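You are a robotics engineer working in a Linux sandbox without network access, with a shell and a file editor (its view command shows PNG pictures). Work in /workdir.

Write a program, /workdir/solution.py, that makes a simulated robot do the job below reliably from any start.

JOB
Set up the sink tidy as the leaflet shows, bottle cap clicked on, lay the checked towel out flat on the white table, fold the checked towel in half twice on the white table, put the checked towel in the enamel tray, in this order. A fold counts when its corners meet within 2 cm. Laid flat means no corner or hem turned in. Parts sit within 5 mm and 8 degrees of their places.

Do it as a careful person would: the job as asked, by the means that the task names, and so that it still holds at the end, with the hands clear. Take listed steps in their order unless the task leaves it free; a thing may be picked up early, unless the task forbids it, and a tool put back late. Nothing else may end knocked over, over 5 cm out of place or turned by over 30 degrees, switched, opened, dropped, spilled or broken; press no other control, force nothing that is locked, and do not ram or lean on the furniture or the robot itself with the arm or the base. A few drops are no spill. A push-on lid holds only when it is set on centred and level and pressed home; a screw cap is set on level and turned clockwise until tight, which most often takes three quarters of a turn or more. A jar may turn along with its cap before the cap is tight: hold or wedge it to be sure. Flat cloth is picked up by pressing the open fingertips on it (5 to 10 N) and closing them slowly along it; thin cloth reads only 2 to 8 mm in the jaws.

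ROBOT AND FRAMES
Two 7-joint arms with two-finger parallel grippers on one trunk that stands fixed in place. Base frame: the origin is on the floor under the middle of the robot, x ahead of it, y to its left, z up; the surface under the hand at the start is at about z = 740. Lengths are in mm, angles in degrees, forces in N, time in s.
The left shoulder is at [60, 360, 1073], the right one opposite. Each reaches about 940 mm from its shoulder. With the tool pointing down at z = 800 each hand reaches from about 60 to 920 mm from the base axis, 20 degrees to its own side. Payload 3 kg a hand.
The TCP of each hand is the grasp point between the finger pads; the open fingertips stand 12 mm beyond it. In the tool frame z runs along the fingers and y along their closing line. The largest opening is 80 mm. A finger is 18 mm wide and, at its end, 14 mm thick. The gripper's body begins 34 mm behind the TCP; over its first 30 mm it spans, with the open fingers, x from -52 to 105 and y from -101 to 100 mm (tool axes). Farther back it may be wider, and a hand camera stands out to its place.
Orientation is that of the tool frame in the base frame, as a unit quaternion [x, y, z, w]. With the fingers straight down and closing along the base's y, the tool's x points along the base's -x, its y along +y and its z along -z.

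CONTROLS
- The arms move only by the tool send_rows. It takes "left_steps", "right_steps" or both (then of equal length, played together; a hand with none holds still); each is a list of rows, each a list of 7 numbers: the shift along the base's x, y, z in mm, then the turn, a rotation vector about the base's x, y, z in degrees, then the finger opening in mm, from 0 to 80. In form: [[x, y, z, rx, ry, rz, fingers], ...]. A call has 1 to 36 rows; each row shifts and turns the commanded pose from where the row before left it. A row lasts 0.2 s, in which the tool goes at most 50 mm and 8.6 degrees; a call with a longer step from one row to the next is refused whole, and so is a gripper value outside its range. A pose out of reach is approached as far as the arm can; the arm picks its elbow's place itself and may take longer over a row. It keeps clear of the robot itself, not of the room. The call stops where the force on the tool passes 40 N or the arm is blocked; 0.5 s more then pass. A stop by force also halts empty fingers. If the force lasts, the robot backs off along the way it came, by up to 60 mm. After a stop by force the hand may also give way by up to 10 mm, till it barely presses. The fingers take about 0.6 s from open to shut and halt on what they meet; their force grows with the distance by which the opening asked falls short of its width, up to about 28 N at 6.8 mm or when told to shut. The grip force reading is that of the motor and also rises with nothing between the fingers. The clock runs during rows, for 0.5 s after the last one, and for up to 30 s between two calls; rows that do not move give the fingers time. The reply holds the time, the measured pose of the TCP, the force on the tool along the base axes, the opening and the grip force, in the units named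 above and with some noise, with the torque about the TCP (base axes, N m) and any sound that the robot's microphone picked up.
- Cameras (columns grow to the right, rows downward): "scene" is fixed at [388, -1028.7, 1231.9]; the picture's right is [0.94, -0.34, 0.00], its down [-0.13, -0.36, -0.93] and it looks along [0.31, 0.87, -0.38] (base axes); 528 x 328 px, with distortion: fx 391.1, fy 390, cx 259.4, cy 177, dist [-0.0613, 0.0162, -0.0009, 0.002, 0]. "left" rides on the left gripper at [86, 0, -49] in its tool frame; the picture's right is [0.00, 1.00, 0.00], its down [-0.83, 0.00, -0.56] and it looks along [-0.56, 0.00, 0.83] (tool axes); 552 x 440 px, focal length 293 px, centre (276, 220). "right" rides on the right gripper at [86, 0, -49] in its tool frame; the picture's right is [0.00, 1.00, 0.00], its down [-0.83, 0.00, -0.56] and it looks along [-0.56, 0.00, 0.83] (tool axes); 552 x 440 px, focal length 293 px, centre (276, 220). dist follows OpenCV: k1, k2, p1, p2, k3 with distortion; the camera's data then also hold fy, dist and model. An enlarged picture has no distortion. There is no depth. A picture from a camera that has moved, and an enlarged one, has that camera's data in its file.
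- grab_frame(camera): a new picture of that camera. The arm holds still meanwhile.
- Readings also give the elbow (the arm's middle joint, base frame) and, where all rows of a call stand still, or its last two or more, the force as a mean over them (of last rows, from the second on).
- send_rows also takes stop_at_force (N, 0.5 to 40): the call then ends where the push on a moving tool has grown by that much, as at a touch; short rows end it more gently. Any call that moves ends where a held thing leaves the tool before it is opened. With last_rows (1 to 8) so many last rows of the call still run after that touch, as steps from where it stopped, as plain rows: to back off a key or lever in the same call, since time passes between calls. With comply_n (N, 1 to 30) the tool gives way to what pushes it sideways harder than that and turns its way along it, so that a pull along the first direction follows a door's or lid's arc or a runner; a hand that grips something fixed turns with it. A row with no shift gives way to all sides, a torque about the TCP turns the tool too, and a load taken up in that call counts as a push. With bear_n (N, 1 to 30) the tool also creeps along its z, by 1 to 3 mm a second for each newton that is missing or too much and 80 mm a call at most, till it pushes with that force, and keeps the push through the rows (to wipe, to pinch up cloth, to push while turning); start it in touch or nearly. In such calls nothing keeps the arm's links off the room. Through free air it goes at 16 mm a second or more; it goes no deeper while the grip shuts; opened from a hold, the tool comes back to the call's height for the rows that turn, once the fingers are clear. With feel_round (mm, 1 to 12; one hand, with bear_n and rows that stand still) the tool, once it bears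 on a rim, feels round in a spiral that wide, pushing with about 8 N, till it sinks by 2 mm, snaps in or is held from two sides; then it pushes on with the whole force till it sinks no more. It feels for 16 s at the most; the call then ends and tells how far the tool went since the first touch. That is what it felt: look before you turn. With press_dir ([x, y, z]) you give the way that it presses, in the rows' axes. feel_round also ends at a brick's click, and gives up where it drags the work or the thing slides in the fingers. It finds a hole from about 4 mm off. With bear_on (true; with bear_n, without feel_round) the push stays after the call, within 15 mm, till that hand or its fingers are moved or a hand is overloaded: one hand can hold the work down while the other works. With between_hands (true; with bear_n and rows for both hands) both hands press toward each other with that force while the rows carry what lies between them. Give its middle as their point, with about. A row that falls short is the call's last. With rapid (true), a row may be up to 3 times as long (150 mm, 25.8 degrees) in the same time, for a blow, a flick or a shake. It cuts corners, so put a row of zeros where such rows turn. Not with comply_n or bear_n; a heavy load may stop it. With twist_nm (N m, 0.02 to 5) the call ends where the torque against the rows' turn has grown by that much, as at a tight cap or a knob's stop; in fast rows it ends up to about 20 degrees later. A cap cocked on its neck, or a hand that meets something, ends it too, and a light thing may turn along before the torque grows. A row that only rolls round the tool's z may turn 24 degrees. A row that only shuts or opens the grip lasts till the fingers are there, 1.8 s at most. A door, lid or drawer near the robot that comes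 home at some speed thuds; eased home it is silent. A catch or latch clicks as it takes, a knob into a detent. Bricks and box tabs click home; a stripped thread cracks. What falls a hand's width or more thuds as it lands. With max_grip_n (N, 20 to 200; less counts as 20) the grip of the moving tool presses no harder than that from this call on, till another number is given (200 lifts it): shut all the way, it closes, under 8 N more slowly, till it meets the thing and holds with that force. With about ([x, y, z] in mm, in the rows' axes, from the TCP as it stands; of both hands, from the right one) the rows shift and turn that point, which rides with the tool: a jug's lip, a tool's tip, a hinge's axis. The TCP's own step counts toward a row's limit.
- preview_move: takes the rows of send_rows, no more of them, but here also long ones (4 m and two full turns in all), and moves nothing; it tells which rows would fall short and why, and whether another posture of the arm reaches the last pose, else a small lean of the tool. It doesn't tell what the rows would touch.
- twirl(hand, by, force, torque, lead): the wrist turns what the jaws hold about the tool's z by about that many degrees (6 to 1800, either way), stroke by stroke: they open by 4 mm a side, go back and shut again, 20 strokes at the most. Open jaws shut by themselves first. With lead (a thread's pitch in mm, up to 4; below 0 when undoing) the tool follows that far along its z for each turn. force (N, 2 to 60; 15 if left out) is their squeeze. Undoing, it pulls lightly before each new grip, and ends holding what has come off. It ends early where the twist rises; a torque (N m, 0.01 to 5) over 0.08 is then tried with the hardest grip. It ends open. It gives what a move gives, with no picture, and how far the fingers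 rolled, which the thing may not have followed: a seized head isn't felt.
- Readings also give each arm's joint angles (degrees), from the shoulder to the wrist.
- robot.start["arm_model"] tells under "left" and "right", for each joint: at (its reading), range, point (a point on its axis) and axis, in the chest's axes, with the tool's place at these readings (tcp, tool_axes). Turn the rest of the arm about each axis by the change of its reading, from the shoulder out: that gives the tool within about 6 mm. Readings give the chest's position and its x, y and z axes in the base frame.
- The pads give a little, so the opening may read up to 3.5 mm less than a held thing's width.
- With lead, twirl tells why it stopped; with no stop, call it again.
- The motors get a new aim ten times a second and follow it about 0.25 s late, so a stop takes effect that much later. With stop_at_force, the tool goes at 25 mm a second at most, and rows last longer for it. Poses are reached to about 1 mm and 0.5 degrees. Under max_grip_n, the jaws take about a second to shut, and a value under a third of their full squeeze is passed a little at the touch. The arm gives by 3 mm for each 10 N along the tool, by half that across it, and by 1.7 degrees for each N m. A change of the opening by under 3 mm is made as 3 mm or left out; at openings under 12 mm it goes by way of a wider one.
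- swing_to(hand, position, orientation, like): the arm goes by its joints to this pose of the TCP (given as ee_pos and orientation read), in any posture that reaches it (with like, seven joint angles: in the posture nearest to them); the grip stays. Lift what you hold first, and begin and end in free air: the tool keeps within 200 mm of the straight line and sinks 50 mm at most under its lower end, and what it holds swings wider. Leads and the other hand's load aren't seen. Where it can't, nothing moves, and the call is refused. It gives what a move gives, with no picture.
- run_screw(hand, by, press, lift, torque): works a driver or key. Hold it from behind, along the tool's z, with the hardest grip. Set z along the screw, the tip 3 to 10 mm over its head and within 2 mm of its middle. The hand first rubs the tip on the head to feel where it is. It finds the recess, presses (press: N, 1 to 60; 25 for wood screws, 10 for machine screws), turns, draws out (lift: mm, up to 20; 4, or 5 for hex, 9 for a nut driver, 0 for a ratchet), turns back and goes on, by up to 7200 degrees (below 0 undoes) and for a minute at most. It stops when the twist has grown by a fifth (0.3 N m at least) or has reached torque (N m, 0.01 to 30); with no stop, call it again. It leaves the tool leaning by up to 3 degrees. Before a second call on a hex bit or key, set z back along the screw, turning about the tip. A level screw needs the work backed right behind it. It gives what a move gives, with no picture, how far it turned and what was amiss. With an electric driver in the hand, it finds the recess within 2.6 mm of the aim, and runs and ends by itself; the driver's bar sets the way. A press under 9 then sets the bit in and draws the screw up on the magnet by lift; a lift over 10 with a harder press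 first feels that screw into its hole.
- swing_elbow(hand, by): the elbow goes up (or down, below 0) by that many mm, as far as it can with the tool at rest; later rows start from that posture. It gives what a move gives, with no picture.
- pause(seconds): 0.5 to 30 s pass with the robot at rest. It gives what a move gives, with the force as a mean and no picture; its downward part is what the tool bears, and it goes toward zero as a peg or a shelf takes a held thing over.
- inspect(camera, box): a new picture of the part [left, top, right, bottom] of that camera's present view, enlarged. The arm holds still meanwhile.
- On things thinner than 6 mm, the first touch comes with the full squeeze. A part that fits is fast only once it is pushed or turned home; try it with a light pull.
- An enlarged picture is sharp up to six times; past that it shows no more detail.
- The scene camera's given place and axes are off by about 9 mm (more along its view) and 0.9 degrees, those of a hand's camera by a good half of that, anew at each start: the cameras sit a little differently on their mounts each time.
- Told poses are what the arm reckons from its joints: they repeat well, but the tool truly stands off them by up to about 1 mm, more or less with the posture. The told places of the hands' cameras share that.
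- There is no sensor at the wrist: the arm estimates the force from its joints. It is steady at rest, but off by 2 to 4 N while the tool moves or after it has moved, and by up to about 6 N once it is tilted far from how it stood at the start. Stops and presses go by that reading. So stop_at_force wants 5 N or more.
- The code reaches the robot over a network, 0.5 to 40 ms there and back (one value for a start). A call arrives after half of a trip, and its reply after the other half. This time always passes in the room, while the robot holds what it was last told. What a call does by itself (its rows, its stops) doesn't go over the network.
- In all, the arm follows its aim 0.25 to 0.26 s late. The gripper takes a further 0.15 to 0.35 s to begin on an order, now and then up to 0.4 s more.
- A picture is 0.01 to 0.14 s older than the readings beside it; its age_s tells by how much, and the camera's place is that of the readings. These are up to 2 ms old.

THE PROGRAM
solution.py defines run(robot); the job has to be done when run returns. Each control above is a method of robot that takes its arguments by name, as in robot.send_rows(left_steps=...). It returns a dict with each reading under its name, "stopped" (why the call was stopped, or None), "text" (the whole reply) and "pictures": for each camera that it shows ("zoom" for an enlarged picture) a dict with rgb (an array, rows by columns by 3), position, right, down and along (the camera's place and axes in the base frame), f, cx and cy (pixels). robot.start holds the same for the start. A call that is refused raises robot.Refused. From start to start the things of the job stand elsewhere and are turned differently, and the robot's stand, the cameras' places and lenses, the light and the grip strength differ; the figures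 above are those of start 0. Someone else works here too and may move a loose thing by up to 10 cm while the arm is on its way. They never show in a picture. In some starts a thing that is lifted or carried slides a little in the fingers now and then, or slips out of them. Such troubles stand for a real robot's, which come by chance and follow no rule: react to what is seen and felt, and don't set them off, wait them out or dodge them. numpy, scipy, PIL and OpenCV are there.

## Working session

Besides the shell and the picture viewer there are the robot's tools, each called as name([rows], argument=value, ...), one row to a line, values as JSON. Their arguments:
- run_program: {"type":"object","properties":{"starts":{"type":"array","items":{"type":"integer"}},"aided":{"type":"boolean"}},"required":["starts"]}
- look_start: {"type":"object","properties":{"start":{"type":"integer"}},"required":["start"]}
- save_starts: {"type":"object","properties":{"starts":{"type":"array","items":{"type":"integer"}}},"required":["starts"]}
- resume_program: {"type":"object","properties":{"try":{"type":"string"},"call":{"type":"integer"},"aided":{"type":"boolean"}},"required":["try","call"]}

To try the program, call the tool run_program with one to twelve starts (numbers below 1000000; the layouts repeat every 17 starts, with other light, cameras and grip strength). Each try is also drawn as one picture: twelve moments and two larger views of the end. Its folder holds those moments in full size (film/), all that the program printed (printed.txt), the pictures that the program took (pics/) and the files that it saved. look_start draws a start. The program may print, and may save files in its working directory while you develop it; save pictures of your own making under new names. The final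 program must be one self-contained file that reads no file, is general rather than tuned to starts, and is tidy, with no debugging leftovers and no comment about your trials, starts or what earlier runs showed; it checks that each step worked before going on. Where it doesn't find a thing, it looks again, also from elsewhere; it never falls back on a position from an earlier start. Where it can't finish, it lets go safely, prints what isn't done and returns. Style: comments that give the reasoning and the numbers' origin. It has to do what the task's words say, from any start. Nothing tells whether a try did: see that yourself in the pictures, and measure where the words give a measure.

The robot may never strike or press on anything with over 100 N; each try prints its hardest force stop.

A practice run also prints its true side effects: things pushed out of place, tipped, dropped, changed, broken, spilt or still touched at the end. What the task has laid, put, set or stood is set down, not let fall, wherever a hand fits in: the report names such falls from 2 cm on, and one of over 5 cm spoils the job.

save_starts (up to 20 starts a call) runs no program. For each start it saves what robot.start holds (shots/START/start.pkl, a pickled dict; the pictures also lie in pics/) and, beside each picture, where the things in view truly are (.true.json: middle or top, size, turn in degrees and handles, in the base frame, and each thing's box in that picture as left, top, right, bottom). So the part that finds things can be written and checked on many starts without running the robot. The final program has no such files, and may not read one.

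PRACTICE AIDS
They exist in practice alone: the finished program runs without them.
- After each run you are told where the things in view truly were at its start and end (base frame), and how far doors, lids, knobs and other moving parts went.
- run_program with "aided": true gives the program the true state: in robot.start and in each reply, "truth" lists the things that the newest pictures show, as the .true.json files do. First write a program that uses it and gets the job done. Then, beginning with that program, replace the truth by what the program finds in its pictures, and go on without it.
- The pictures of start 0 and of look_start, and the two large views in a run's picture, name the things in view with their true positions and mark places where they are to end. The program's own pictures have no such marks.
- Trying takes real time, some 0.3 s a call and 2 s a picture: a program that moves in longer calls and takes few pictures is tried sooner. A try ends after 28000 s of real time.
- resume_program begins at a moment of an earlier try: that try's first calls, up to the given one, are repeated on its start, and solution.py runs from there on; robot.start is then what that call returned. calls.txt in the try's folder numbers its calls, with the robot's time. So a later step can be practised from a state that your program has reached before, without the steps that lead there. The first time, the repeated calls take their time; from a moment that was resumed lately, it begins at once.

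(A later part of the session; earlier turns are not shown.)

run_program(starts=[89,90,91,92,93,94,95,96,97,98,99,100], aided=true)

```text
start 89: the program ran to its end; ended at 881 s after 395 calls; force stops 0; side effects: none; picture: runs/070_start89/film.png
truly, at the start (base frame, mm): sink tidy middle [568.0, -382.0, 756.0], turned -89.0 degrees; dish sponge middle [447.0, -419.0, 769.0], turned 113.0 degrees; brush cup middle [608.0, -208.0, 773.0], turned 59.0 degrees; pot brush middle [591.0, -505.0, 790.0], turned 111.0 degrees; soap bottle middle [777.0, -445.0, 797.0], turned -57.0 degrees; bottle cap middle [786.0, -341.0, 753.0], turned 35.0 degrees; checked towel middle [617.0, 6.0, 753.0], its own corners [[466.0, -114.0, 741.0], [791.0, -97.0, 741.0], [768.0, 119.0, 743.0], [440.0, 108.0, 741.0]], 40% lying open; white table top [775.0, 20.0, 740.0], turned 90.0 degrees; towel tray top [621.0, 330.0, 744.0], turned -92.0 degrees; enamel tray middle [621.0, 330.0, 754.0], turned -92.0 degrees
truly, at the end (base frame, mm): sink tidy middle [568.0, -382.0, 756.0], turned -88.0 degrees; dish sponge middle [604.0, -381.0, 775.0], turned -88.0 degrees; brush cup middle [552.0, -344.0, 779.0], turned 38.0 degrees; pot brush middle [552.0, -345.0, 800.0], turned 132.0 degrees; soap bottle middle [554.0, -422.0, 803.0], turned -87.0 degrees; bottle cap middle [554.0, -422.0, 860.0], turned 27.0 degrees; checked towel middle [606.0, 327.0, 747.0], its own corners [[730.0, 241.0, 747.0], [725.0, 237.0, 745.0], [726.0, 242.0, 750.0], [726.0, 236.0, 749.0]], 26% lying open; white table top [775.0, 20.0, 740.0], turned 90.0 degrees; towel tray top [616.0, 329.0, 744.0], turned -92.0 degrees; enamel tray middle [616.0, 329.0, 754.0], turned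 -92.0 degrees
['bottle', 'cup'] False [([0.3, 0.0, 0.0], 0, 0), ([0.5, 1.3, 0.0], 126, 0), ([1.5, 1.3, 0.0], -140, 0), ([0.5, 0.6, 0.0], 1, 0), ([0.5, 0.6, 1.0], 115, 0)]
F1 [-2  4] [4 5]; w 4.7 cond 8 [[2, -4], [3, -5], [-3, -5]]; load 7 [[4, -5], [5, -1], [-1, -1]]; tray 7 [[5, 4], [1, 5], [1, -1]];

start 90: the program ran to its end; ended at 606 s after 301 calls; force stops 0; side effects: none; picture: runs/070_start90/film.png
truly, at the start (base frame, mm): sink tidy middle [578.0, -408.0, 756.0], turned -125.0 degrees; dish sponge middle [714.0, -125.0, 769.0], turned -77.0 degrees; brush cup middle [398.0, -261.0, 773.0], turned -160.0 degrees; pot brush middle [499.0, -164.0, 790.0], turned -48.0 degrees; soap bottle middle [594.0, -224.0, 797.0], turned 150.0 degrees; bottle cap middle [346.0, -396.0, 753.0], turned 93.0 degrees; checked towel middle [568.0, 117.0, 753.0], its own corners [[387.0, 52.0, 741.0], [702.0, -34.0, 741.0], [747.0, 177.0, 747.0], [433.0, 268.0, 741.0]], 39% lying open; white table top [675.0, 70.0, 740.0], turned 90.0 degrees; towel tray top [567.0, 452.0, 744.0], turned -97.0 degrees; sink tidy leaflet middle [869.0, -265.0, 873.0], turned -87.0 degrees; enamel tray middle [567.0, 452.0, 754.0], turned -97.0 degrees
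truly, at the end (base frame, mm): sink tidy middle [578.0, -408.0, 756.0], turned -125.0 degrees; dish sponge middle [607.0, -427.0, 775.0], turned -126.0 degrees; brush cup middle [587.0, -366.0, 779.0], turned 155.0 degrees; pot brush middle [588.0, -366.0, 800.0], turned -54.0 degrees; soap bottle middle [542.0, -430.0, 803.0], turned -125.0 degrees; bottle cap middle [542.0, -430.0, 860.0], turned 80.0 degrees; checked towel middle [585.0, 441.0, 748.0], its own corners [[701.0, 349.0, 747.0], [696.0, 346.0, 745.0], [690.0, 348.0, 750.0], [702.0, 348.0, 749.0]], 27% lying open; white table top [675.0, 70.0, 740.0], turned 90.0 degrees; towel tray top [566.0, 452.0, 744.0], turned -97.0 degrees; enamel tray middle [566.0, 452.0, 754.0], turned -97.0 degrees
[] False [([-1.1, -1.3, -0.0], -1, 0), ([-0.6, -0.7, -0.0], -80, 0), ([-1.1, 0.1, -0.0], 71, 0), ([-0.3, -0.9, -0.0], 0, 0), ([-0.3, -0.9, 1.0], -155, 0)]
F1 [-1  3] [2 4]; w 4.2 cond 7 [[1, -2], [1, 3], [-3, -2]]; load 18 [[3, -4], [-3, 12], [-2, -4]]; _out 12 [[3, -4], [2, 6], [2, -6]]; tray 12 [[5, 3], [-6, 2], [6, 2]];

start 91: the program ran to its end; ended at 1273 s after 594 calls; force stops 0; side effects: none; picture: runs/070_start91/film.png
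truly, at the start (base frame, mm): sink tidy middle [513.0, -355.0, 756.0], turned 58.0 degrees; dish sponge middle [580.0, -150.0, 769.0], turned -112.0 degrees; brush cup middle [467.0, -193.0, 773.0], turned 142.0 degrees; pot brush middle [305.0, -273.0, 790.0], turned 16.0 degrees; soap bottle middle [678.0, -315.0, 797.0], turned 2.0 degrees; bottle cap middle [367.0, -187.0, 753.0], turned -106.0 degrees; checked towel middle [499.0, 157.0, 751.0], its own corners [[341.0, 42.0, 741.0], [667.0, 41.0, 741.0], [658.0, 255.0, 741.0], [327.0, 262.0, 741.0]], 43% lying open; white table top [625.0, 70.0, 740.0], turned 90.0 degrees; towel tray top [478.0, 461.0, 744.0], turned -69.0 degrees; sink tidy leaflet middle [842.0, -181.0, 873.0], turned -84.0 degrees; enamel tray middle [478.0, 461.0, 754.0], turned -69.0 degrees
truly, at the end (base frame, mm): sink tidy middle [506.0, -379.0, 756.0], turned 66.0 degrees; dish sponge middle [473.0, -363.0, 775.0], turned 66.0 degrees; brush cup middle [505.0, -421.0, 779.0], turned 120.0 degrees; pot brush middle [506.0, -423.0, 800.0], turned -9.0 degrees; soap bottle middle [537.0, -351.0, 803.0], turned 64.0 degrees; bottle cap middle [537.0, -351.0, 860.0], turned -70.0 degrees; checked towel middle [489.0, 463.0, 748.0], its own corners [[343.0, 487.0, 747.0], [346.0, 486.0, 745.0], [343.0, 502.0, 747.0], [347.0, 491.0, 748.0]], 27% lying open; white table top [625.0, 70.0, 740.0], turned 90.0 degrees; towel tray top [480.0, 461.0, 744.0], turned -69.0 degrees; enamel tray middle [480.0, 461.0, 754.0], turned -69.0 degrees
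['brush', 'cap', 'cup', 'sponge'] False [([1.2, 0.7, 0.0], 0, 0), ([0.2, -0.2, 0.0], 54, 0), ([-1.2, -1.9, 0.0], -75, 0), ([-0.8, -0.9, 0.0], -2, 0), ([-0.8, -0.9, 1.0], -136, 0)]
F1 [2 5] [6 4]; w 3.7 cond 7 [[-3, -4], [-2, 1], [-4, -3]]; load 22 [[-2, -2], [-9, 19], [-4, 4]]; _out 17 [[-2, -2], [-17, 2], [-5, 3]]; tray 16 [[-3, 1], [-3, 16], [1, 5]];

start 92: the program ran to its end; ended at 545 s after 269 calls; force stops 0; side effects: none; picture: runs/070_start92/film.png
truly, at the start (base frame, mm): sink tidy middle [502.0, -379.0, 756.0], turned -31.0 degrees; dish sponge middle [674.0, -427.0, 769.0], turned 11.0 degrees; brush cup middle [532.0, -203.0, 773.0], turned -119.0 degrees; pot brush middle [433.0, -514.0, 790.0], turned 130.0 degrees; soap bottle middle [699.0, -209.0, 797.0], turned -104.0 degrees; bottle cap middle [742.0, -335.0, 753.0], turned -171.0 degrees; checked towel middle [579.0, 33.0, 753.0], its own corners [[400.0, -36.0, 741.0], [715.0, -116.0, 741.0], [758.0, 95.0, 746.0], [443.0, 183.0, 741.0]], 39% lying open; white table top [725.0, 20.0, 740.0], turned 90.0 degrees; towel tray top [568.0, 336.0, 744.0], turned -77.0 degrees; enamel tray middle [568.0, 336.0, 754.0], turned -77.0 degrees
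truly, at the end (base frame, mm): sink tidy middle [502.0, -379.0, 756.0], turned -31.0 degrees; dish sponge middle [520.0, -349.0, 775.0], turned -31.0 degrees; brush cup middle [461.0, -374.0, 779.0], turned -130.0 degrees; pot brush middle [460.0, -373.0, 800.0], turned 148.0 degrees; soap bottle middle [528.0, -414.0, 803.0], turned -32.0 degrees; bottle cap middle [528.0, -414.0, 860.0], turned 174.0 degrees; checked towel middle [576.0, 334.0, 748.0], its own corners [[435.0, 382.0, 747.0], [438.0, 382.0, 745.0], [442.0, 383.0, 752.0], [429.0, 379.0, 748.0]], 27% lying open; white table top [725.0, 20.0, 740.0], turned 90.0 degrees; towel tray top [571.0, 336.0, 744.0], turned -76.0 degrees; enamel tray middle [571.0, 336.0, 754.0], turned -76.0 degrees
[] False [([-0.0, -1.0, -0.0], 0, 0), ([1.3, -0.8, -0.0], -99, 0), ([-0.1, -0.5, -0.0], 179, 0), ([1.3, -0.6, -0.0], -1, 0), ([1.3, -0.6, 1.0], -155, 0)]
F1 [1 2] [3 3]; w 3.4 cond 10 [[-2, -2], [-5, -2], [-2, -9]]; load 14 [[0, -3], [0, 4], [1, -9]]; tray 14 [[-3, 0], [4, 1], [-9, -3]];

start 93: the program ran to its end; ended at 786 s after 359 calls; force stops 0; side effects: none; picture: runs/070_start93/film.png
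truly, at the start (base frame, mm): sink tidy middle [617.0, -421.0, 756.0], turned -65.0 degrees; dish sponge middle [449.0, -502.0, 769.0], turned -77.0 degrees; brush cup middle [755.0, -194.0, 773.0], turned 9.0 degrees; pot brush middle [554.0, -262.0, 790.0], turned 135.0 degrees; soap bottle middle [860.0, -477.0, 797.0], turned -78.0 degrees; bottle cap middle [667.0, -173.0, 753.0], turned -171.0 degrees; checked towel middle [640.0, 93.0, 753.0], its own corners [[465.0, 13.0, 741.0], [785.0, -46.0, 741.0], [815.0, 166.0, 743.0], [493.0, 235.0, 741.0]], 39% lying open; white table top [775.0, 20.0, 740.0], turned 90.0 degrees; towel tray top [657.0, 356.0, 744.0], turned -101.0 degrees; enamel tray middle [657.0, 356.0, 754.0], turned -101.0 degrees
truly, at the end (base frame, mm): sink tidy middle [617.0, -421.0, 756.0], turned -65.0 degrees; dish sponge middle [650.0, -405.0, 775.0], turned -65.0 degrees; brush cup middle [586.0, -392.0, 779.0], turned -7.0 degrees; pot brush middle [586.0, -392.0, 800.0], turned -106.0 degrees; soap bottle middle [620.0, -463.0, 803.0], turned -65.0 degrees; bottle cap middle [620.0, -463.0, 860.0], turned 168.0 degrees; checked towel middle [634.0, 362.0, 748.0], its own corners [[737.0, 251.0, 746.0], [730.0, 250.0, 745.0], [732.0, 259.0, 752.0], [730.0, 252.0, 752.0]], 26% lying open; white table top [775.0, 20.0, 740.0], turned 90.0 degrees; towel tray top [654.0, 357.0, 744.0], turned -101.0 degrees; enamel tray middle [654.0, 357.0, 754.0], turned -101.0 degrees
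['brush', 'sponge'] False [([-0.6, 0.7, 0.0], 0, 0), ([-0.4, 0.2, 0.0], 58, 0), ([-0.4, 0.2, 0.0], -41, 0), ([0.3, 1.0, 0.0], 0, 0), ([0.3, 1.0, 1.0], -127, 0)]
F1 [-1  6] [3 7]; w 4.6 cond 11 [[2, -5], [6, -1], [0, -2]]; load 11 [[2, -6], [8, 0], [1, 0]]; tray 12 [[7, 1], [2, 9], [0, 2]];

start 94: the program ran to its end; ended at 726 s after 342 calls; force stops 0; side effects: none; picture: runs/070_start94/film.png
truly, at the start (base frame, mm): sink tidy middle [607.0, -199.0, 756.0], turned 22.0 degrees; dish sponge middle [711.0, -361.0, 769.0], turned 92.0 degrees; brush cup middle [454.0, -204.0, 773.0], turned 21.0 degrees; pot brush middle [613.0, -357.0, 790.0], turned 174.0 degrees; soap bottle middle [570.0, -459.0, 797.0], turned 115.0 degrees; bottle cap middle [339.0, -458.0, 753.0], turned 97.0 degrees; checked towel middle [565.0, 65.0, 753.0], its own corners [[374.0, 39.0, 741.0], [663.0, -111.0, 741.0], [754.0, 86.0, 743.0], [465.0, 242.0, 741.0]], 39% lying open; white table top [675.0, 20.0, 740.0], turned 90.0 degrees; towel tray top [630.0, 353.0, 744.0], turned -98.0 degrees; enamel tray middle [630.0, 353.0, 754.0], turned -98.0 degrees; sink tidy leaflet middle [891.0, -318.0, 873.0], turned -80.0 degrees
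truly, at the end (base frame, mm): sink tidy middle [607.0, -199.0, 756.0], turned 22.0 degrees; dish sponge middle [594.0, -164.0, 775.0], turned 22.0 degrees; brush cup middle [576.0, -228.0, 779.0], turned 54.0 degrees; pot brush middle [577.0, -228.0, 800.0], turned -174.0 degrees; soap bottle middle [648.0, -198.0, 803.0], turned 25.0 degrees; bottle cap middle [648.0, -198.0, 860.0], turned 128.0 degrees; checked towel middle [624.0, 365.0, 747.0], its own corners [[735.0, 260.0, 746.0], [731.0, 258.0, 745.0], [733.0, 268.0, 754.0], [731.0, 266.0, 748.0]], 26% lying open; white table top [675.0, 20.0, 740.0], turned 90.0 degrees; towel tray top [633.0, 356.0, 744.0], turned -98.0 degrees; enamel tray middle [633.0, 356.0, 754.0], turned -98.0 degrees
['sponge'] False [([1.1, 1.3, 0.0], 0, 0), ([-0.6, 0.7, 0.0], 32, 0), ([0.3, 0.3, 0.0], 164, 0), ([-0.6, 1.6, 0.0], 3, 0), ([-0.6, 1.6, 1.0], 106, 0)]
F1 [-2  4] [3 6]; w 6.3 cond 19 [[2, -4], [8, 12], [10, 2]]; _out 10 [[2, -4], [6, -1], [8, 1]]; load 12 [[2, -4], [9, 0], [8, 1]]; tray 14 [[4, 2], [2, 10], [0, 8]];

start 95: the program ran to its end; ended at 585 s after 286 calls; force stops 0; side effects: none; picture: runs/070_start95/film.png
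truly, at the start (base frame, mm): sink tidy middle [581.0, -275.0, 756.0], turned 75.0 degrees; dish sponge middle [733.0, -298.0, 769.0], turned -147.0 degrees; brush cup middle [833.0, -188.0, 773.0], turned 158.0 degrees; pot brush middle [667.0, -513.0, 790.0], turned 166.0 degrees; soap bottle middle [564.0, -446.0, 797.0], turned -83.0 degrees; bottle cap middle [598.0, -522.0, 753.0], turned 57.0 degrees; checked towel middle [678.0, 27.0, 753.0], its own corners [[527.0, -92.0, 741.0], [852.0, -75.0, 741.0], [831.0, 138.0, 742.0], [501.0, 128.0, 741.0]], 40% lying open; white table top [825.0, 20.0, 740.0], turned 90.0 degrees; towel tray top [690.0, 390.0, 744.0], turned -78.0 degrees; enamel tray middle [690.0, 390.0, 754.0], turned -78.0 degrees
truly, at the end (base frame, mm): sink tidy middle [581.0, -275.0, 756.0], turned 75.0 degrees; dish sponge middle [547.0, -268.0, 775.0], turned 75.0 degrees; brush cup middle [586.0, -318.0, 779.0], turned 113.0 degrees; pot brush middle [585.0, -316.0, 800.0], turned -179.0 degrees; soap bottle middle [607.0, -243.0, 803.0], turned 76.0 degrees; bottle cap middle [607.0, -243.0, 860.0], turned 82.0 degrees; checked towel middle [699.0, 386.0, 748.0], its own corners [[558.0, 426.0, 746.0], [560.0, 430.0, 745.0], [559.0, 444.0, 745.0], [558.0, 427.0, 750.0]], 27% lying open; white table top [825.0, 20.0, 740.0], turned 90.0 degrees; towel tray top [693.0, 391.0, 744.0], turned -78.0 degrees; enamel tray middle [693.0, 391.0, 754.0], turned -78.0 degrees
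[] False [([-2.0, -1.3, 0.0], 0, 0), ([-1.2, 0.0, 0.0], 38, 0), ([0.4, 1.5, 0.0], 106, 0), ([-1.4, -0.8, 0.0], 1, 0), ([-1.4, -0.8, 1.0], 7, 0)]
F1 [-4  3] [4 4]; w 4.1 cond 13 [[3, -4], [3, 7], [2, -4]]; load 25 [[4, -3], [-4, 20], [3, -2]]; _out 17 [[3, -2], [-14, 2], [2, -2]]; tray 18 [[-2, -4], [-1, 14], [-2, -3]];

start 96: the program ran to its end; ended at 1537 s after 616 calls; force stops 0; side effects: none; picture: runs/070_start96/film.png
truly, at the start (base frame, mm): sink tidy middle [556.0, -380.0, 756.0], turned -90.0 degrees; dish sponge middle [619.0, -236.0, 769.0], turned 80.0 degrees; brush cup middle [526.0, -233.0, 773.0], turned -110.0 degrees; pot brush middle [516.0, -545.0, 790.0], turned 99.0 degrees; soap bottle middle [441.0, -412.0, 797.0], turned 74.0 degrees; bottle cap middle [587.0, -508.0, 753.0], turned -112.0 degrees; checked towel middle [628.0, 12.0, 753.0], its own corners [[480.0, -111.0, 741.0], [805.0, -85.0, 741.0], [780.0, 127.0, 742.0], [449.0, 109.0, 741.0]], 40% lying open; white table top [725.0, 20.0, 740.0], turned 90.0 degrees; towel tray top [669.0, 431.0, 744.0], turned -73.0 degrees; enamel tray middle [669.0, 431.0, 754.0], turned -73.0 degrees; sink tidy leaflet middle [900.0, -331.0, 873.0], turned -83.0 degrees
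truly, at the end (base frame, mm): sink tidy middle [556.0, -388.0, 756.0], turned -92.0 degrees; dish sponge middle [591.0, -389.0, 775.0], turned -91.0 degrees; brush cup middle [540.0, -349.0, 779.0], turned -142.0 degrees; pot brush middle [471.0, -178.0, 759.0], turned -121.0 degrees; soap bottle middle [441.0, -412.0, 797.0], turned 74.0 degrees; bottle cap middle [587.0, -508.0, 753.0], turned -112.0 degrees; checked towel middle [671.0, 434.0, 748.0], its own corners [[524.0, 472.0, 747.0], [529.0, 478.0, 745.0], [529.0, 472.0, 750.0], [529.0, 472.0, 748.0]], 27% lying open; white table top [725.0, 20.0, 740.0], turned 90.0 degrees; towel tray top [667.0, 432.0, 744.0], turned -73.0 degrees; enamel tray middle [667.0, 432.0, 754.0], turned -73.0 degrees
['brush'] True GAVE UP the brush is not in its place
F1 [-4  5] [4 6]; w 5.8 cond 9 [[3, -4], [4, 4], [5, 2]]; load 18 [[4, -6], [2, 11], [5, -1]]; _out 8 [[4, -6], [6, -2], [6, -1]]; tray 8 [[-5, -6], [0, -6], [0, -6]];

start 97: the program ran to its end; ended at 773 s after 369 calls; force stops 0; side effects: none; picture: runs/070_start97/film.png
truly, at the start (base frame, mm): sink tidy middle [569.0, -488.0, 756.0], turned 111.0 degrees; dish sponge middle [574.0, -193.0, 769.0], turned 39.0 degrees; brush cup middle [502.0, -340.0, 773.0], turned 87.0 degrees; pot brush middle [410.0, -201.0, 790.0], turned -48.0 degrees; soap bottle middle [622.0, -300.0, 797.0], turned -16.0 degrees; bottle cap middle [409.0, -362.0, 753.0], turned 29.0 degrees; checked towel middle [635.0, 89.0, 753.0], its own corners [[447.0, 47.0, 741.0], [748.0, -78.0, 741.0], [820.0, 126.0, 743.0], [520.0, 257.0, 741.0]], 40% lying open; white table top [725.0, 20.0, 740.0], turned 90.0 degrees; towel tray top [602.0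, 428.0, 744.0], turned -72.0 degrees
truly, at the end (base frame, mm): sink tidy middle [568.0, -487.0, 756.0], turned 110.0 degrees; dish sponge middle [533.0, -498.0, 775.0], turned 110.0 degrees; brush cup middle [597.0, -518.0, 779.0], turned 68.0 degrees; pot brush middle [596.0, -517.0, 800.0], turned -84.0 degrees; soap bottle middle [570.0, -446.0, 803.0], turned 108.0 degrees; bottle cap middle [570.0, -446.0, 860.0], turned 55.0 degrees; checked towel middle [608.0, 432.0, 748.0], its own corners [[463.0, 472.0, 747.0], [464.0, 474.0, 745.0], [467.0, 473.0, 750.0], [465.0, 471.0, 749.0]], 26% lying open; white table top [725.0, 20.0, 740.0], turned 90.0 degrees; towel tray top [604.0, 428.0, 744.0], turned -72.0 degrees; enamel tray middle [604.0, 428.0, 754.0], turned -72.0 degrees
['brush', 'cap'] True [([1.6, 0.7, 0.0], 0, 0), ([-0.0, -0.6, 0.0], -42, 0), ([1.2, -0.1, 0.0], 166, 0), ([-1.2, 0.1, 0.0], -2, 0), ([-1.2, 0.1, 1.0], -55, 0)]
F1 [-3  4] [0 6]; w 3.2 cond 12 [[2, -1], [1, 10], [5, -1]]; _out 6 [[1, -2], [3, 0], [4, -2]]; load 15 [[2, -1], [-2, 13], [4, 0]]; _out 6 [[2, -1], [2, 3], [4, 0]]; tray 6 [[-1, -2], [3, -1], [1, -3]];

start 98: the program ran to its end; ended at 1104 s after 481 calls; force stops 3, the hardest at 45 N; side effects: none; picture: runs/070_start98/film.png
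truly, at the start (base frame, mm): sink tidy middle [422.0, -391.0, 756.0], turned -86.0 degrees; dish sponge middle [534.0, -273.0, 769.0], turned -12.0 degrees; brush cup middle [565.0, -406.0, 773.0], turned 86.0 degrees; pot brush middle [330.0, -244.0, 790.0], turned -163.0 degrees; soap bottle middle [418.0, -130.0, 797.0], turned 108.0 degrees; bottle cap middle [294.0, -412.0, 753.0], turned -124.0 degrees; checked towel middle [533.0, 79.0, 753.0], its own corners [[353.0, 10.0, 741.0], [668.0, -71.0, 741.0], [711.0, 141.0, 742.0], [395.0, 227.0, 741.0]], 39% lying open; white table top [625.0, 70.0, 740.0], turned 90.0 degrees; towel tray top [564.0, 404.0, 744.0], turned -69.0 degrees; enamel tray middle [564.0, 404.0, 754.0], turned -69.0 degrees; sink tidy leaflet middle [820.0, -266.0, 873.0], turned -98.0 degrees
truly, at the end (base frame, mm): sink tidy middle [422.0, -391.0, 756.0], turned -86.0 degrees; dish sponge middle [458.0, -387.0, 775.0], turned -86.0 degrees; brush cup middle [403.0, -354.0, 779.0], turned 89.0 degrees; pot brush middle [403.0, -353.0, 800.0], turned -150.0 degrees; soap bottle middle [409.0, -432.0, 803.0], turned -87.0 degrees; bottle cap middle [409.0, -432.0, 860.0], turned -131.0 degrees; checked towel middle [565.0, 400.0, 747.0], its own corners [[422.0, 431.0, 747.0], [426.0, 433.0, 745.0], [418.0, 429.0, 750.0], [412.0, 430.0, 749.0]], 27% lying open; white table top [625.0, 70.0, 740.0], turned 90.0 degrees; towel tray top [566.0, 403.0, 744.0], turned -69.0 degrees; enamel tray middle [566.0, 403.0, 754.0], turned -69.0 degrees; sink tidy leaflet middle [820.0, -266.0, 873.0], turned -98.0 degrees
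['bottle', 'brush', 'sponge'] True [([-1.5, 0.2, -0.0], 0, 0), ([0.8, -0.4, -0.0], 175, 0), ([-0.2, -0.3, -0.0], -64, 0), ([1.0, 0.2, -0.0], -1, 0), ([1.0, 0.2, 1.0], -45, 0)]
F1 [2 4] [8 4]; w 14.5 cond 15 [[-2, -4], [-6, -5], [-7, -13]]; load 17 [[0, -4], [-2, 3], [-1, -14]]; _out 16 [[0, -5], [1, -10], [-2, -15]]; tray 15 [[-4, -2], [-8, -4], [-14, -3]];

start 99: the program ran to its end; ended at 1346 s after 594 calls; force stops 0; side effects: none; picture: runs/070_start99/film.png
truly, at the start (base frame, mm): sink tidy middle [651.0, -428.0, 756.0], turned 88.0 degrees; dish sponge middle [656.0, -252.0, 769.0], turned -161.0 degrees; brush cup middle [525.0, -396.0, 773.0], turned -123.0 degrees; pot brush middle [445.0, -340.0, 790.0], turned 96.0 degrees; soap bottle middle [630.0, -566.0, 797.0], turned -135.0 degrees; bottle cap middle [550.0, -255.0, 753.0], turned -83.0 degrees; checked towel middle [630.0, 1.0, 753.0], its own corners [[511.0, -150.0, 741.0], [823.0, -58.0, 741.0], [753.0, 145.0, 742.0], [435.0, 59.0, 741.0]], 40% lying open; white table top [725.0, -30.0, 740.0], turned 90.0 degrees; towel tray top [629.0, 381.0, 744.0], turned -83.0 degrees; enamel tray middle [629.0, 381.0, 754.0], turned -83.0 degrees
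truly, at the end (base frame, mm): sink tidy middle [651.0, -430.0, 756.0], turned 88.0 degrees; dish sponge middle [614.0, -430.0, 775.0], turned 88.0 degrees; brush cup middle [667.0, -469.0, 779.0], turned -139.0 degrees; pot brush middle [665.0, -469.0, 800.0], turned 89.0 degrees; soap bottle middle [669.0, -391.0, 803.0], turned 86.0 degrees; bottle cap middle [669.0, -391.0, 860.0], turned -100.0 degrees; checked towel middle [585.0, 65.0, 741.0], its own corners [[414.0, -203.0, 741.0], [717.0, -152.0, 741.0], [748.0, 322.0, 741.0], [408.0, 315.0, 741.0]], 98% lying open; white table top [725.0, -30.0, 740.0], turned 90.0 degrees; towel tray top [628.0, 510.0, 744.0], turned -83.0 degrees; enamel tray middle [628.0, 510.0, 754.0], turned -83.0 degrees
['brush', 'cup'] True [([-1.3, 1.0, 0.0], 0, 0), ([0.6, -1.4, 0.0], 133, 0), ([0.5, 0.6, 0.0], 1, 0), ([0.6, -0.6, 0.0], -2, 0), ([0.6, -0.6, 1.0], 172, 0)]
GAVE UP the towel does not lie flat

start 100: the program ran to its end; ended at 712 s after 340 calls; force stops 0; side effects: none; picture: runs/070_start100/film.png
truly, at the start (base frame, mm): sink tidy middle [461.0, -420.0, 756.0], turned -55.0 degrees; dish sponge middle [648.0, -460.0, 769.0], turned 70.0 degrees; brush cup middle [460.0, -197.0, 773.0], turned -39.0 degrees; pot brush middle [680.0, -267.0, 790.0], turned 75.0 degrees; soap bottle middle [770.0, -428.0, 797.0], turned -33.0 degrees; bottle cap middle [616.0, -208.0, 753.0], turned 78.0 degrees; checked towel middle [589.0, 123.0, 753.0], its own corners [[475.0, -31.0, 741.0], [784.0, 72.0, 741.0], [708.0, 271.0, 743.0], [391.0, 177.0, 741.0]], 39% lying open; white table top [725.0, 70.0, 740.0], turned 90.0 degrees; towel tray top [685.0, 453.0, 744.0], turned -88.0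 degrees
truly, at the end (base frame, mm): sink tidy middle [461.0, -420.0, 756.0], turned -55.0 degrees; dish sponge middle [490.0, -398.0, 775.0], turned -55.0 degrees; brush cup middle [425.0, -397.0, 779.0], turned -73.0 degrees; pot brush middle [426.0, -397.0, 800.0], turned 60.0 degrees; soap bottle middle [471.0, -460.0, 803.0], turned -61.0 degrees; bottle cap middle [471.0, -460.0, 860.0], turned 51.0 degrees; checked towel middle [685.0, 457.0, 749.0], its own corners [[556.0, 530.0, 747.0], [562.0, 532.0, 745.0], [561.0, 543.0, 752.0], [556.0, 529.0, 751.0]], 27% lying open; white table top [725.0, 70.0, 740.0], turned 90.0 degrees; towel tray top [682.0, 453.0, 744.0], turned -88.0 degrees; enamel tray middle [682.0, 453.0, 754.0], turned -88.0 degrees
[] False [([-1.4, 0.4, 0.0], 0, 0), ([-0.5, -0.3, 0.0], -18, 0), ([0.1, 0.5, 0.0], 115, 0), ([-0.5, 1.2, 0.0], -6, 0), ([-0.5, 1.2, 1.0], 106, 0)]
F1 [-2  4] [2 6]; w 5.8 cond 10 [[2, -4], [3, 0], [2, -4]]; load 27 [[3, -6], [-6, 19], [3, -5]]; _out 15 [[2, -6], [-11, -1], [3, -6]]; tray 15 [[-6, -2], [-1, 11], [-6, -3]];
```

```bash
cd /workdir; sed -n '/built/,$p' runs/070_start99/log.txt | cut -c1-170 | grep -v "^   cloth" | head -90; ls runs/070_start99/*.pkl | tail -40 | xargs -n1 basename | tr '\n' ' '
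```

```text
[626] built: l p=[539.8, 220.7, 1130.1] F=[1.2, 0.5, 1.4] w=80.1; r p=[669.4, -390.6, 934.6] F=[-0.7, 0.4, 0.2] w=43.8
   confirm tray [0.7, -2.2, 0.1] 1.0 0.28
   rim 3.0
   confirm tray [0.1, -1.3, 0.1] 1.0 0.3
   tray [628.0, 510.0, 740.0, -83.0, 0.0, 0.0] [629.0, 508.0, 740.0, 277.0, 0.0, 0.0]
  [648] towel run [[511, -150, 741], [823, -58, 741], [753, 145, 742], [435, 59, 741]] 780.0 0.4 sides [325, 215, 329, 222] spread 405 w 80.1 79.8
  [671] towel draw_near [[502, -158, 741], [808, -56, 741], [745, 141, 741], [428, 58, 741]] 782.0 0.44 sides [323, 207, 328, 228] spread 397 w 80.1 79.8
   bear 5 [[2.4], [4.3]] [751.7]
  [690] towel draw_out [[502, -157, 741], [808, -56, 741], [708, 228, 741], [424, 54, 741]] 782.0 0.52 sides [322, 301, 333, 225] spread 437 w 80.1 79.8
   bear 7 [[2.3, 2.0], [5.0, 4.4], [6.5, 5.9]] [750.0, 750.0]
   held [2.1, 2.4]
   stretch 240 [-0.8, -1.5, -0.8, -1.0, 2.2]
  [733] towel spread [[421, -185, 741], [713, -149, 741], [761, 335, 741], [420, 326, 741]] 755.0 0.98 sides [294, 486, 341, 511] spread 621 w 80.1 79.5
   bear 4.5 [[3.6, -0.5], [3.9, 2.0], [3.7, 4.6]] [752.9, 750.7]
  [755] towel smooth [[346, -184, 688], [603, -145, 741], [648, 333, 741], [353, 325, 689]] 752.0 0.89 sides [265, 480, 300, 509] spread 601 w 80.1 80.1
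   bear 4.5 [[1.8, 6.0], [2.9, 6.3], [5.3, 6.1]] [750.7, 752.9]
  [782] towel smooth [[424, -208, 741], [724, -152, 741], [741, 334, 741], [390, 303, 741]] 750.0 1.0 sides [305, 486, 352, 512] spread 628 w 79.8 80.1
  [784] towel smooth [[424, -208, 741], [724, -152, 741], [741, 334, 741], [390, 303, 741]] 750.0 1.0 sides [305, 486, 352, 512] spread 628 w 79.8 80.1
   flat? [316.0, 516.0, 346.0, 509.0] 96 179682
   bear 4.5 [[3.0, 8.9], [5.1, 8.8]] [751.8, 752.9]
  [805] towel smooth [[335, -213, 727], [631, -154, 741], [649, 329, 741], [353, 296, 689]] 750.0 0.93 sides [302, 483, 302, 511] spread 627 w 80.1 80.1
   bear 4.5 [[2.1, 3.7], [4.3, 3.8]] [751.8, 752.9]
  [830] towel smooth [[421, -213, 741], [723, -159, 741], [743, 327, 741], [392, 297, 741]] 750.0 1.0 sides [307, 486, 352, 511] spread 629 w 80.1 80.1
  [832] towel smooth [[421, -213, 741], [723, -159, 741], [743, 327, 741], [392, 297, 741]] 750.0 1.0 sides [307, 486, 352, 511] spread 629 w 80.1 80.1
   flat? [316.0, 515.0, 346.0, 509.0] 96 179033
   bear 7 [[5.0, 6.7], [6.8, 6.5]] [751.1, 752.2]
   held [1.8, 0.6]
   bear 9 [[6.7], [9.3]] [750.5]
   held [1.8, 1.8]
   stretch 244 [0.0, 0.6, 0.4]
  [883] towel spread [[452, -203, 741], [705, -135, 741], [741, 334, 741], [419, 312, 741]] 770.0 0.89 sides [262, 470, 323, 516] spread 610 w 79.8 79.5
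   bear 4.5 [[4.6, 6.9]] [752.9, 752.9]
  [903] towel smooth [[335, -209, 728], [644, -144, 741], [645, 332, 741], [352, 302, 689]] 750.0 0.93 sides [316, 476, 299, 513] spread 624 w 79.5 79.5
  [905] towel smooth [[335, -209, 728], [644, -144, 741], [645, 332, 741], [352, 302, 689]] 750.0 0.93 sides [316, 476, 299, 513] spread 624 w 79.5 79.5
   bear 4.5 [[7.1, 4.1]] [752.9, 752.9]
  [930] towel smooth [[418, -202, 741], [733, -148, 741], [742, 335, 741], [393, 309, 741]] 747.0 1.0 sides [320, 483, 350, 512] spread 627 w 79.5 79.8
  [932] towel smooth [[418, -202, 741], [733, -148, 741], [742, 335, 741], [393, 309, 741]] 747.0 1.0 sides [320, 483, 350, 512] spread 627 w 79.5 79.8
   flat? [320.0, 517.0, 344.0, 510.0] 96 180275
   bear 4.5 [[3.8, 1.5], [2.8, 5.1], [5.3, 5.0]] [751.8, 751.8]
  [954] towel smooth [[335, -206, 715], [637, -149, 741], [647, 330, 741], [353, 305, 688]] 747.0 0.92 sides [308, 479, 300, 512] spread 621 w 79.5 79.8
   bear 4.5 [[1.3, 0.8], [4.3, 2.9], [3.8, 5.6]] [751.8, 750.7]
  [980] towel smooth [[416, -207, 741], [732, -154, 741], [744, 330, 741], [394, 305, 741]] 747.0 1.0 sides [320, 484, 351, 512] spread 629 w 80.1 80.1
  [982] towel smooth [[416, -207, 741], [732, -154, 741], [744, 330, 741], [394, 305, 741]] 747.0 1.0 sides [320, 484, 351, 512] spread 629 w 80.1 80.1
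   flat? [319.0, 516.0, 344.0, 508.0] 96 179908
   bear 7 [[4.0, 4.2], [4.6, 6.0], [6.8, 5.7]] [750.0, 751.1]
   held [1.8, 0.0]
   bear 9 [[4.3], [5.9], [7.9]] [749.4]
   held [1.8, 2.4]
   stretch 244 [0.4, 0.1, 1.0]
  [1031] towel spread [[454, -207, 741], [705, -146, 750], [736, 328, 741], [418, 309, 741]] 773.0 0.9 sides [258, 475, 319, 517] spread 605 w 79.8 80.1
   bear 4.5 [[5.2, 2.5], [5.0, 5.0]] [752.9, 751.8]
  [1054] towel smooth [[337, -213, 731], [648, -148, 741], [644, 330, 741], [352, 297, 689]] 748.0 0.94 sides [318, 478, 298, 512] spread 624 w 79.8 79.5
   bear 4.5 [[-0.1, 2.7], [1.2, 4.9], [3.5, 4.8]] [750.7, 751.8]
  [1081] towel smooth [[415, -206, 741], [732, -153, 741], [737, 331, 741], [389, 304, 741]] 746.0 1.0 sides [321, 484, 349, 511] spread 626 w 80.1 80.1
  [1082] towel smooth [[415, -206, 741], [732, -153, 741], [737, 331, 741], [389, 304, 741]] 746.0 1.0 sides [321, 484, 349, 511] spread 626 w 80.1 80.1
   flat? [320.0, 516.0, 343.0, 507.0] 96 179873
   bear 4.5 [[1.8, 4.3], [4.5, 4.1]] [751.8, 752.9]
  [1103] towel smooth [[335, -209, 727], [646, -151, 741], [646, 332, 741], [352, 302, 689]] 746.0 0.94 sides [317, 483, 300, 513] spread 624 w 80.1 80.1
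   bear 4.5 [[3.2, 1.7], [5.0, 5.2]] [751.8, 751.8]
  [1128] towel smooth [[417, -205, 741], [733, -154, 741], [746, 331, 741], [397, 307, 741]] 747.0 1.0 sides [320, 485, 350, 512] spread 629 w 79.2 80.1
  [1130] towel smooth [[417, -205, 741], [733, -154, 741], [746, 331, 741], [397, 307, 741]] 747.0 1.0 sides [320, 485, 350, 512] spread 629 w 79.2 80.1
   flat? [319.0, 517.0, 344.0, 508.0] 96 179603
   bear 7 [[2.2, 4.9], [4.0, 7.2], [6.0, 7.0]] [750.0, 751.1]
   held [1.8, 0.0]
   bear 9 [[4.1], [5.5], [7.5]] [753.9]
   held [1.8, 0.0]
   bear 11 [[12.9]] [751.0]
   held [1.8, 2.7]
   stretch 244 [-0.6, -0.2, -0.8]
  [1191] towel spread [[475, -217, 741], [730, -169, 748], [727, 330, 741], [416, 297, 741]] 771.0 0.87 sides [260, 499, 313, 517] spread 602 w 79.8 79.5
   bear 4.5 [[7.9, 3.7]] [752.9, 752.9]
  [1211] towel smooth [[353, -226, 741], [658, -150, 741], [645, 326, 741], [351, 284, 690]] 752.0 0.96 sides [314, 476, 301, 513] spread 624 w 80.1 80.1
  [1213] towel smooth [[353, -226, 741], [658, -150, 741], [645, 326, 741], [351, 284, 690]] 752.0 0.96 sides [314, 476, 301, 513] spread 624 w 80.1 80.1
   bear 4.5 [[2.9, 3.7], [5.4, 3.7]] [751.8, 752.9]
  [1238] towel smooth [[416, -207, 741], [729, -155, 741], [742, 329, 741], [393, 306, 741]] 747.0 1.0 sides [317, 484, 350, 514] spread 627 w 80.1 80.1
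  [1241] towel smooth [[416, -207, 741], [729, -155, 741], [742, 329, 741], [393, 306, 741]] 747.0 1.0 sides [317, 484, 350, 514] spread 627 w 80.1 80.1
   flat? [319.0, 513.0, 345.0, 510.0] 96 180450
   bear 4.5 [[3.9, -0.7], [3.8, 0.7], [3.7, 3.7]] [752.9, 750.7]
  [1263] towel smooth [[338, -212, 710], [634, -156, 741], [646, 323, 741], [353, 299, 688]] 746.0 0.91 sides [303, 479, 299, 512] spread 618 w 80.1 80.1
   bear 4.5 [[2.0, 1.5], [3.7, 2.4], [3.6, 5.0]] [751.8, 750.7]
  [1288] towel smooth [[406, -208, 741], [722, -161, 741], [742, 323, 741], [392, 304, 741]] 746.0 1.0 sides [319, 484, 351, 512] spread 628 w 80.1 79.5
   flat? [317.0, 516.0, 345.0, 509.0] 96 180377
   bear 7 [[2.3, 3.7], [3.8, 5.2], [5.6, 7.3]] [750.0, 750.0]
   held [1.8, 0.0]
   bear 9 [[1.8], [3.9], [5.8], [7.9]] [754.1]
   held [1.8, 0.0]
   bear 11 [[10.9]] [751.0]
   held [1.8, 0.0]
  [1339] towel start_anew [[414, -203, 741], [717, -152, 741], [748, 322, 741], [408, 315, 741]] 753.0 0.98 sides [307, 475, 340, 518] spread 622 w 79.8 80.1
GAVE UP the towel does not lie flat
081_read_label.pkl 082_read_label.pkl 083_put_cap.pkl 084_put_cap.pkl 085_is_seated_cap.pkl 086_seen.pkl 087_seen.pkl 088_run.pkl 089_draw_near.pkl 090_draw_out.pkl 091_spread.pkl 092_smooth.pkl 093_smooth.pkl 094_smooth.pkl 095_smooth.pkl 096_smooth.pkl 097_smooth.pkl 098_spread.pkl 099_smooth.pkl 100_smooth.pkl 101_smooth.pkl 102_smooth.pkl 103_smooth.pkl 104_smooth.pkl 105_smooth.pkl 106_spread.pkl 107_smooth.pkl 108_smooth.pkl 109_smooth.pkl 110_smooth.pkl 111_smooth.pkl 112_smooth.pkl 113_spread.pkl 114_smooth.pkl 115_smooth.pkl 116_smooth.pkl 117_smooth.pkl 118_smooth.pkl 119_smooth.pkl 120_start_anew.pkl 
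```

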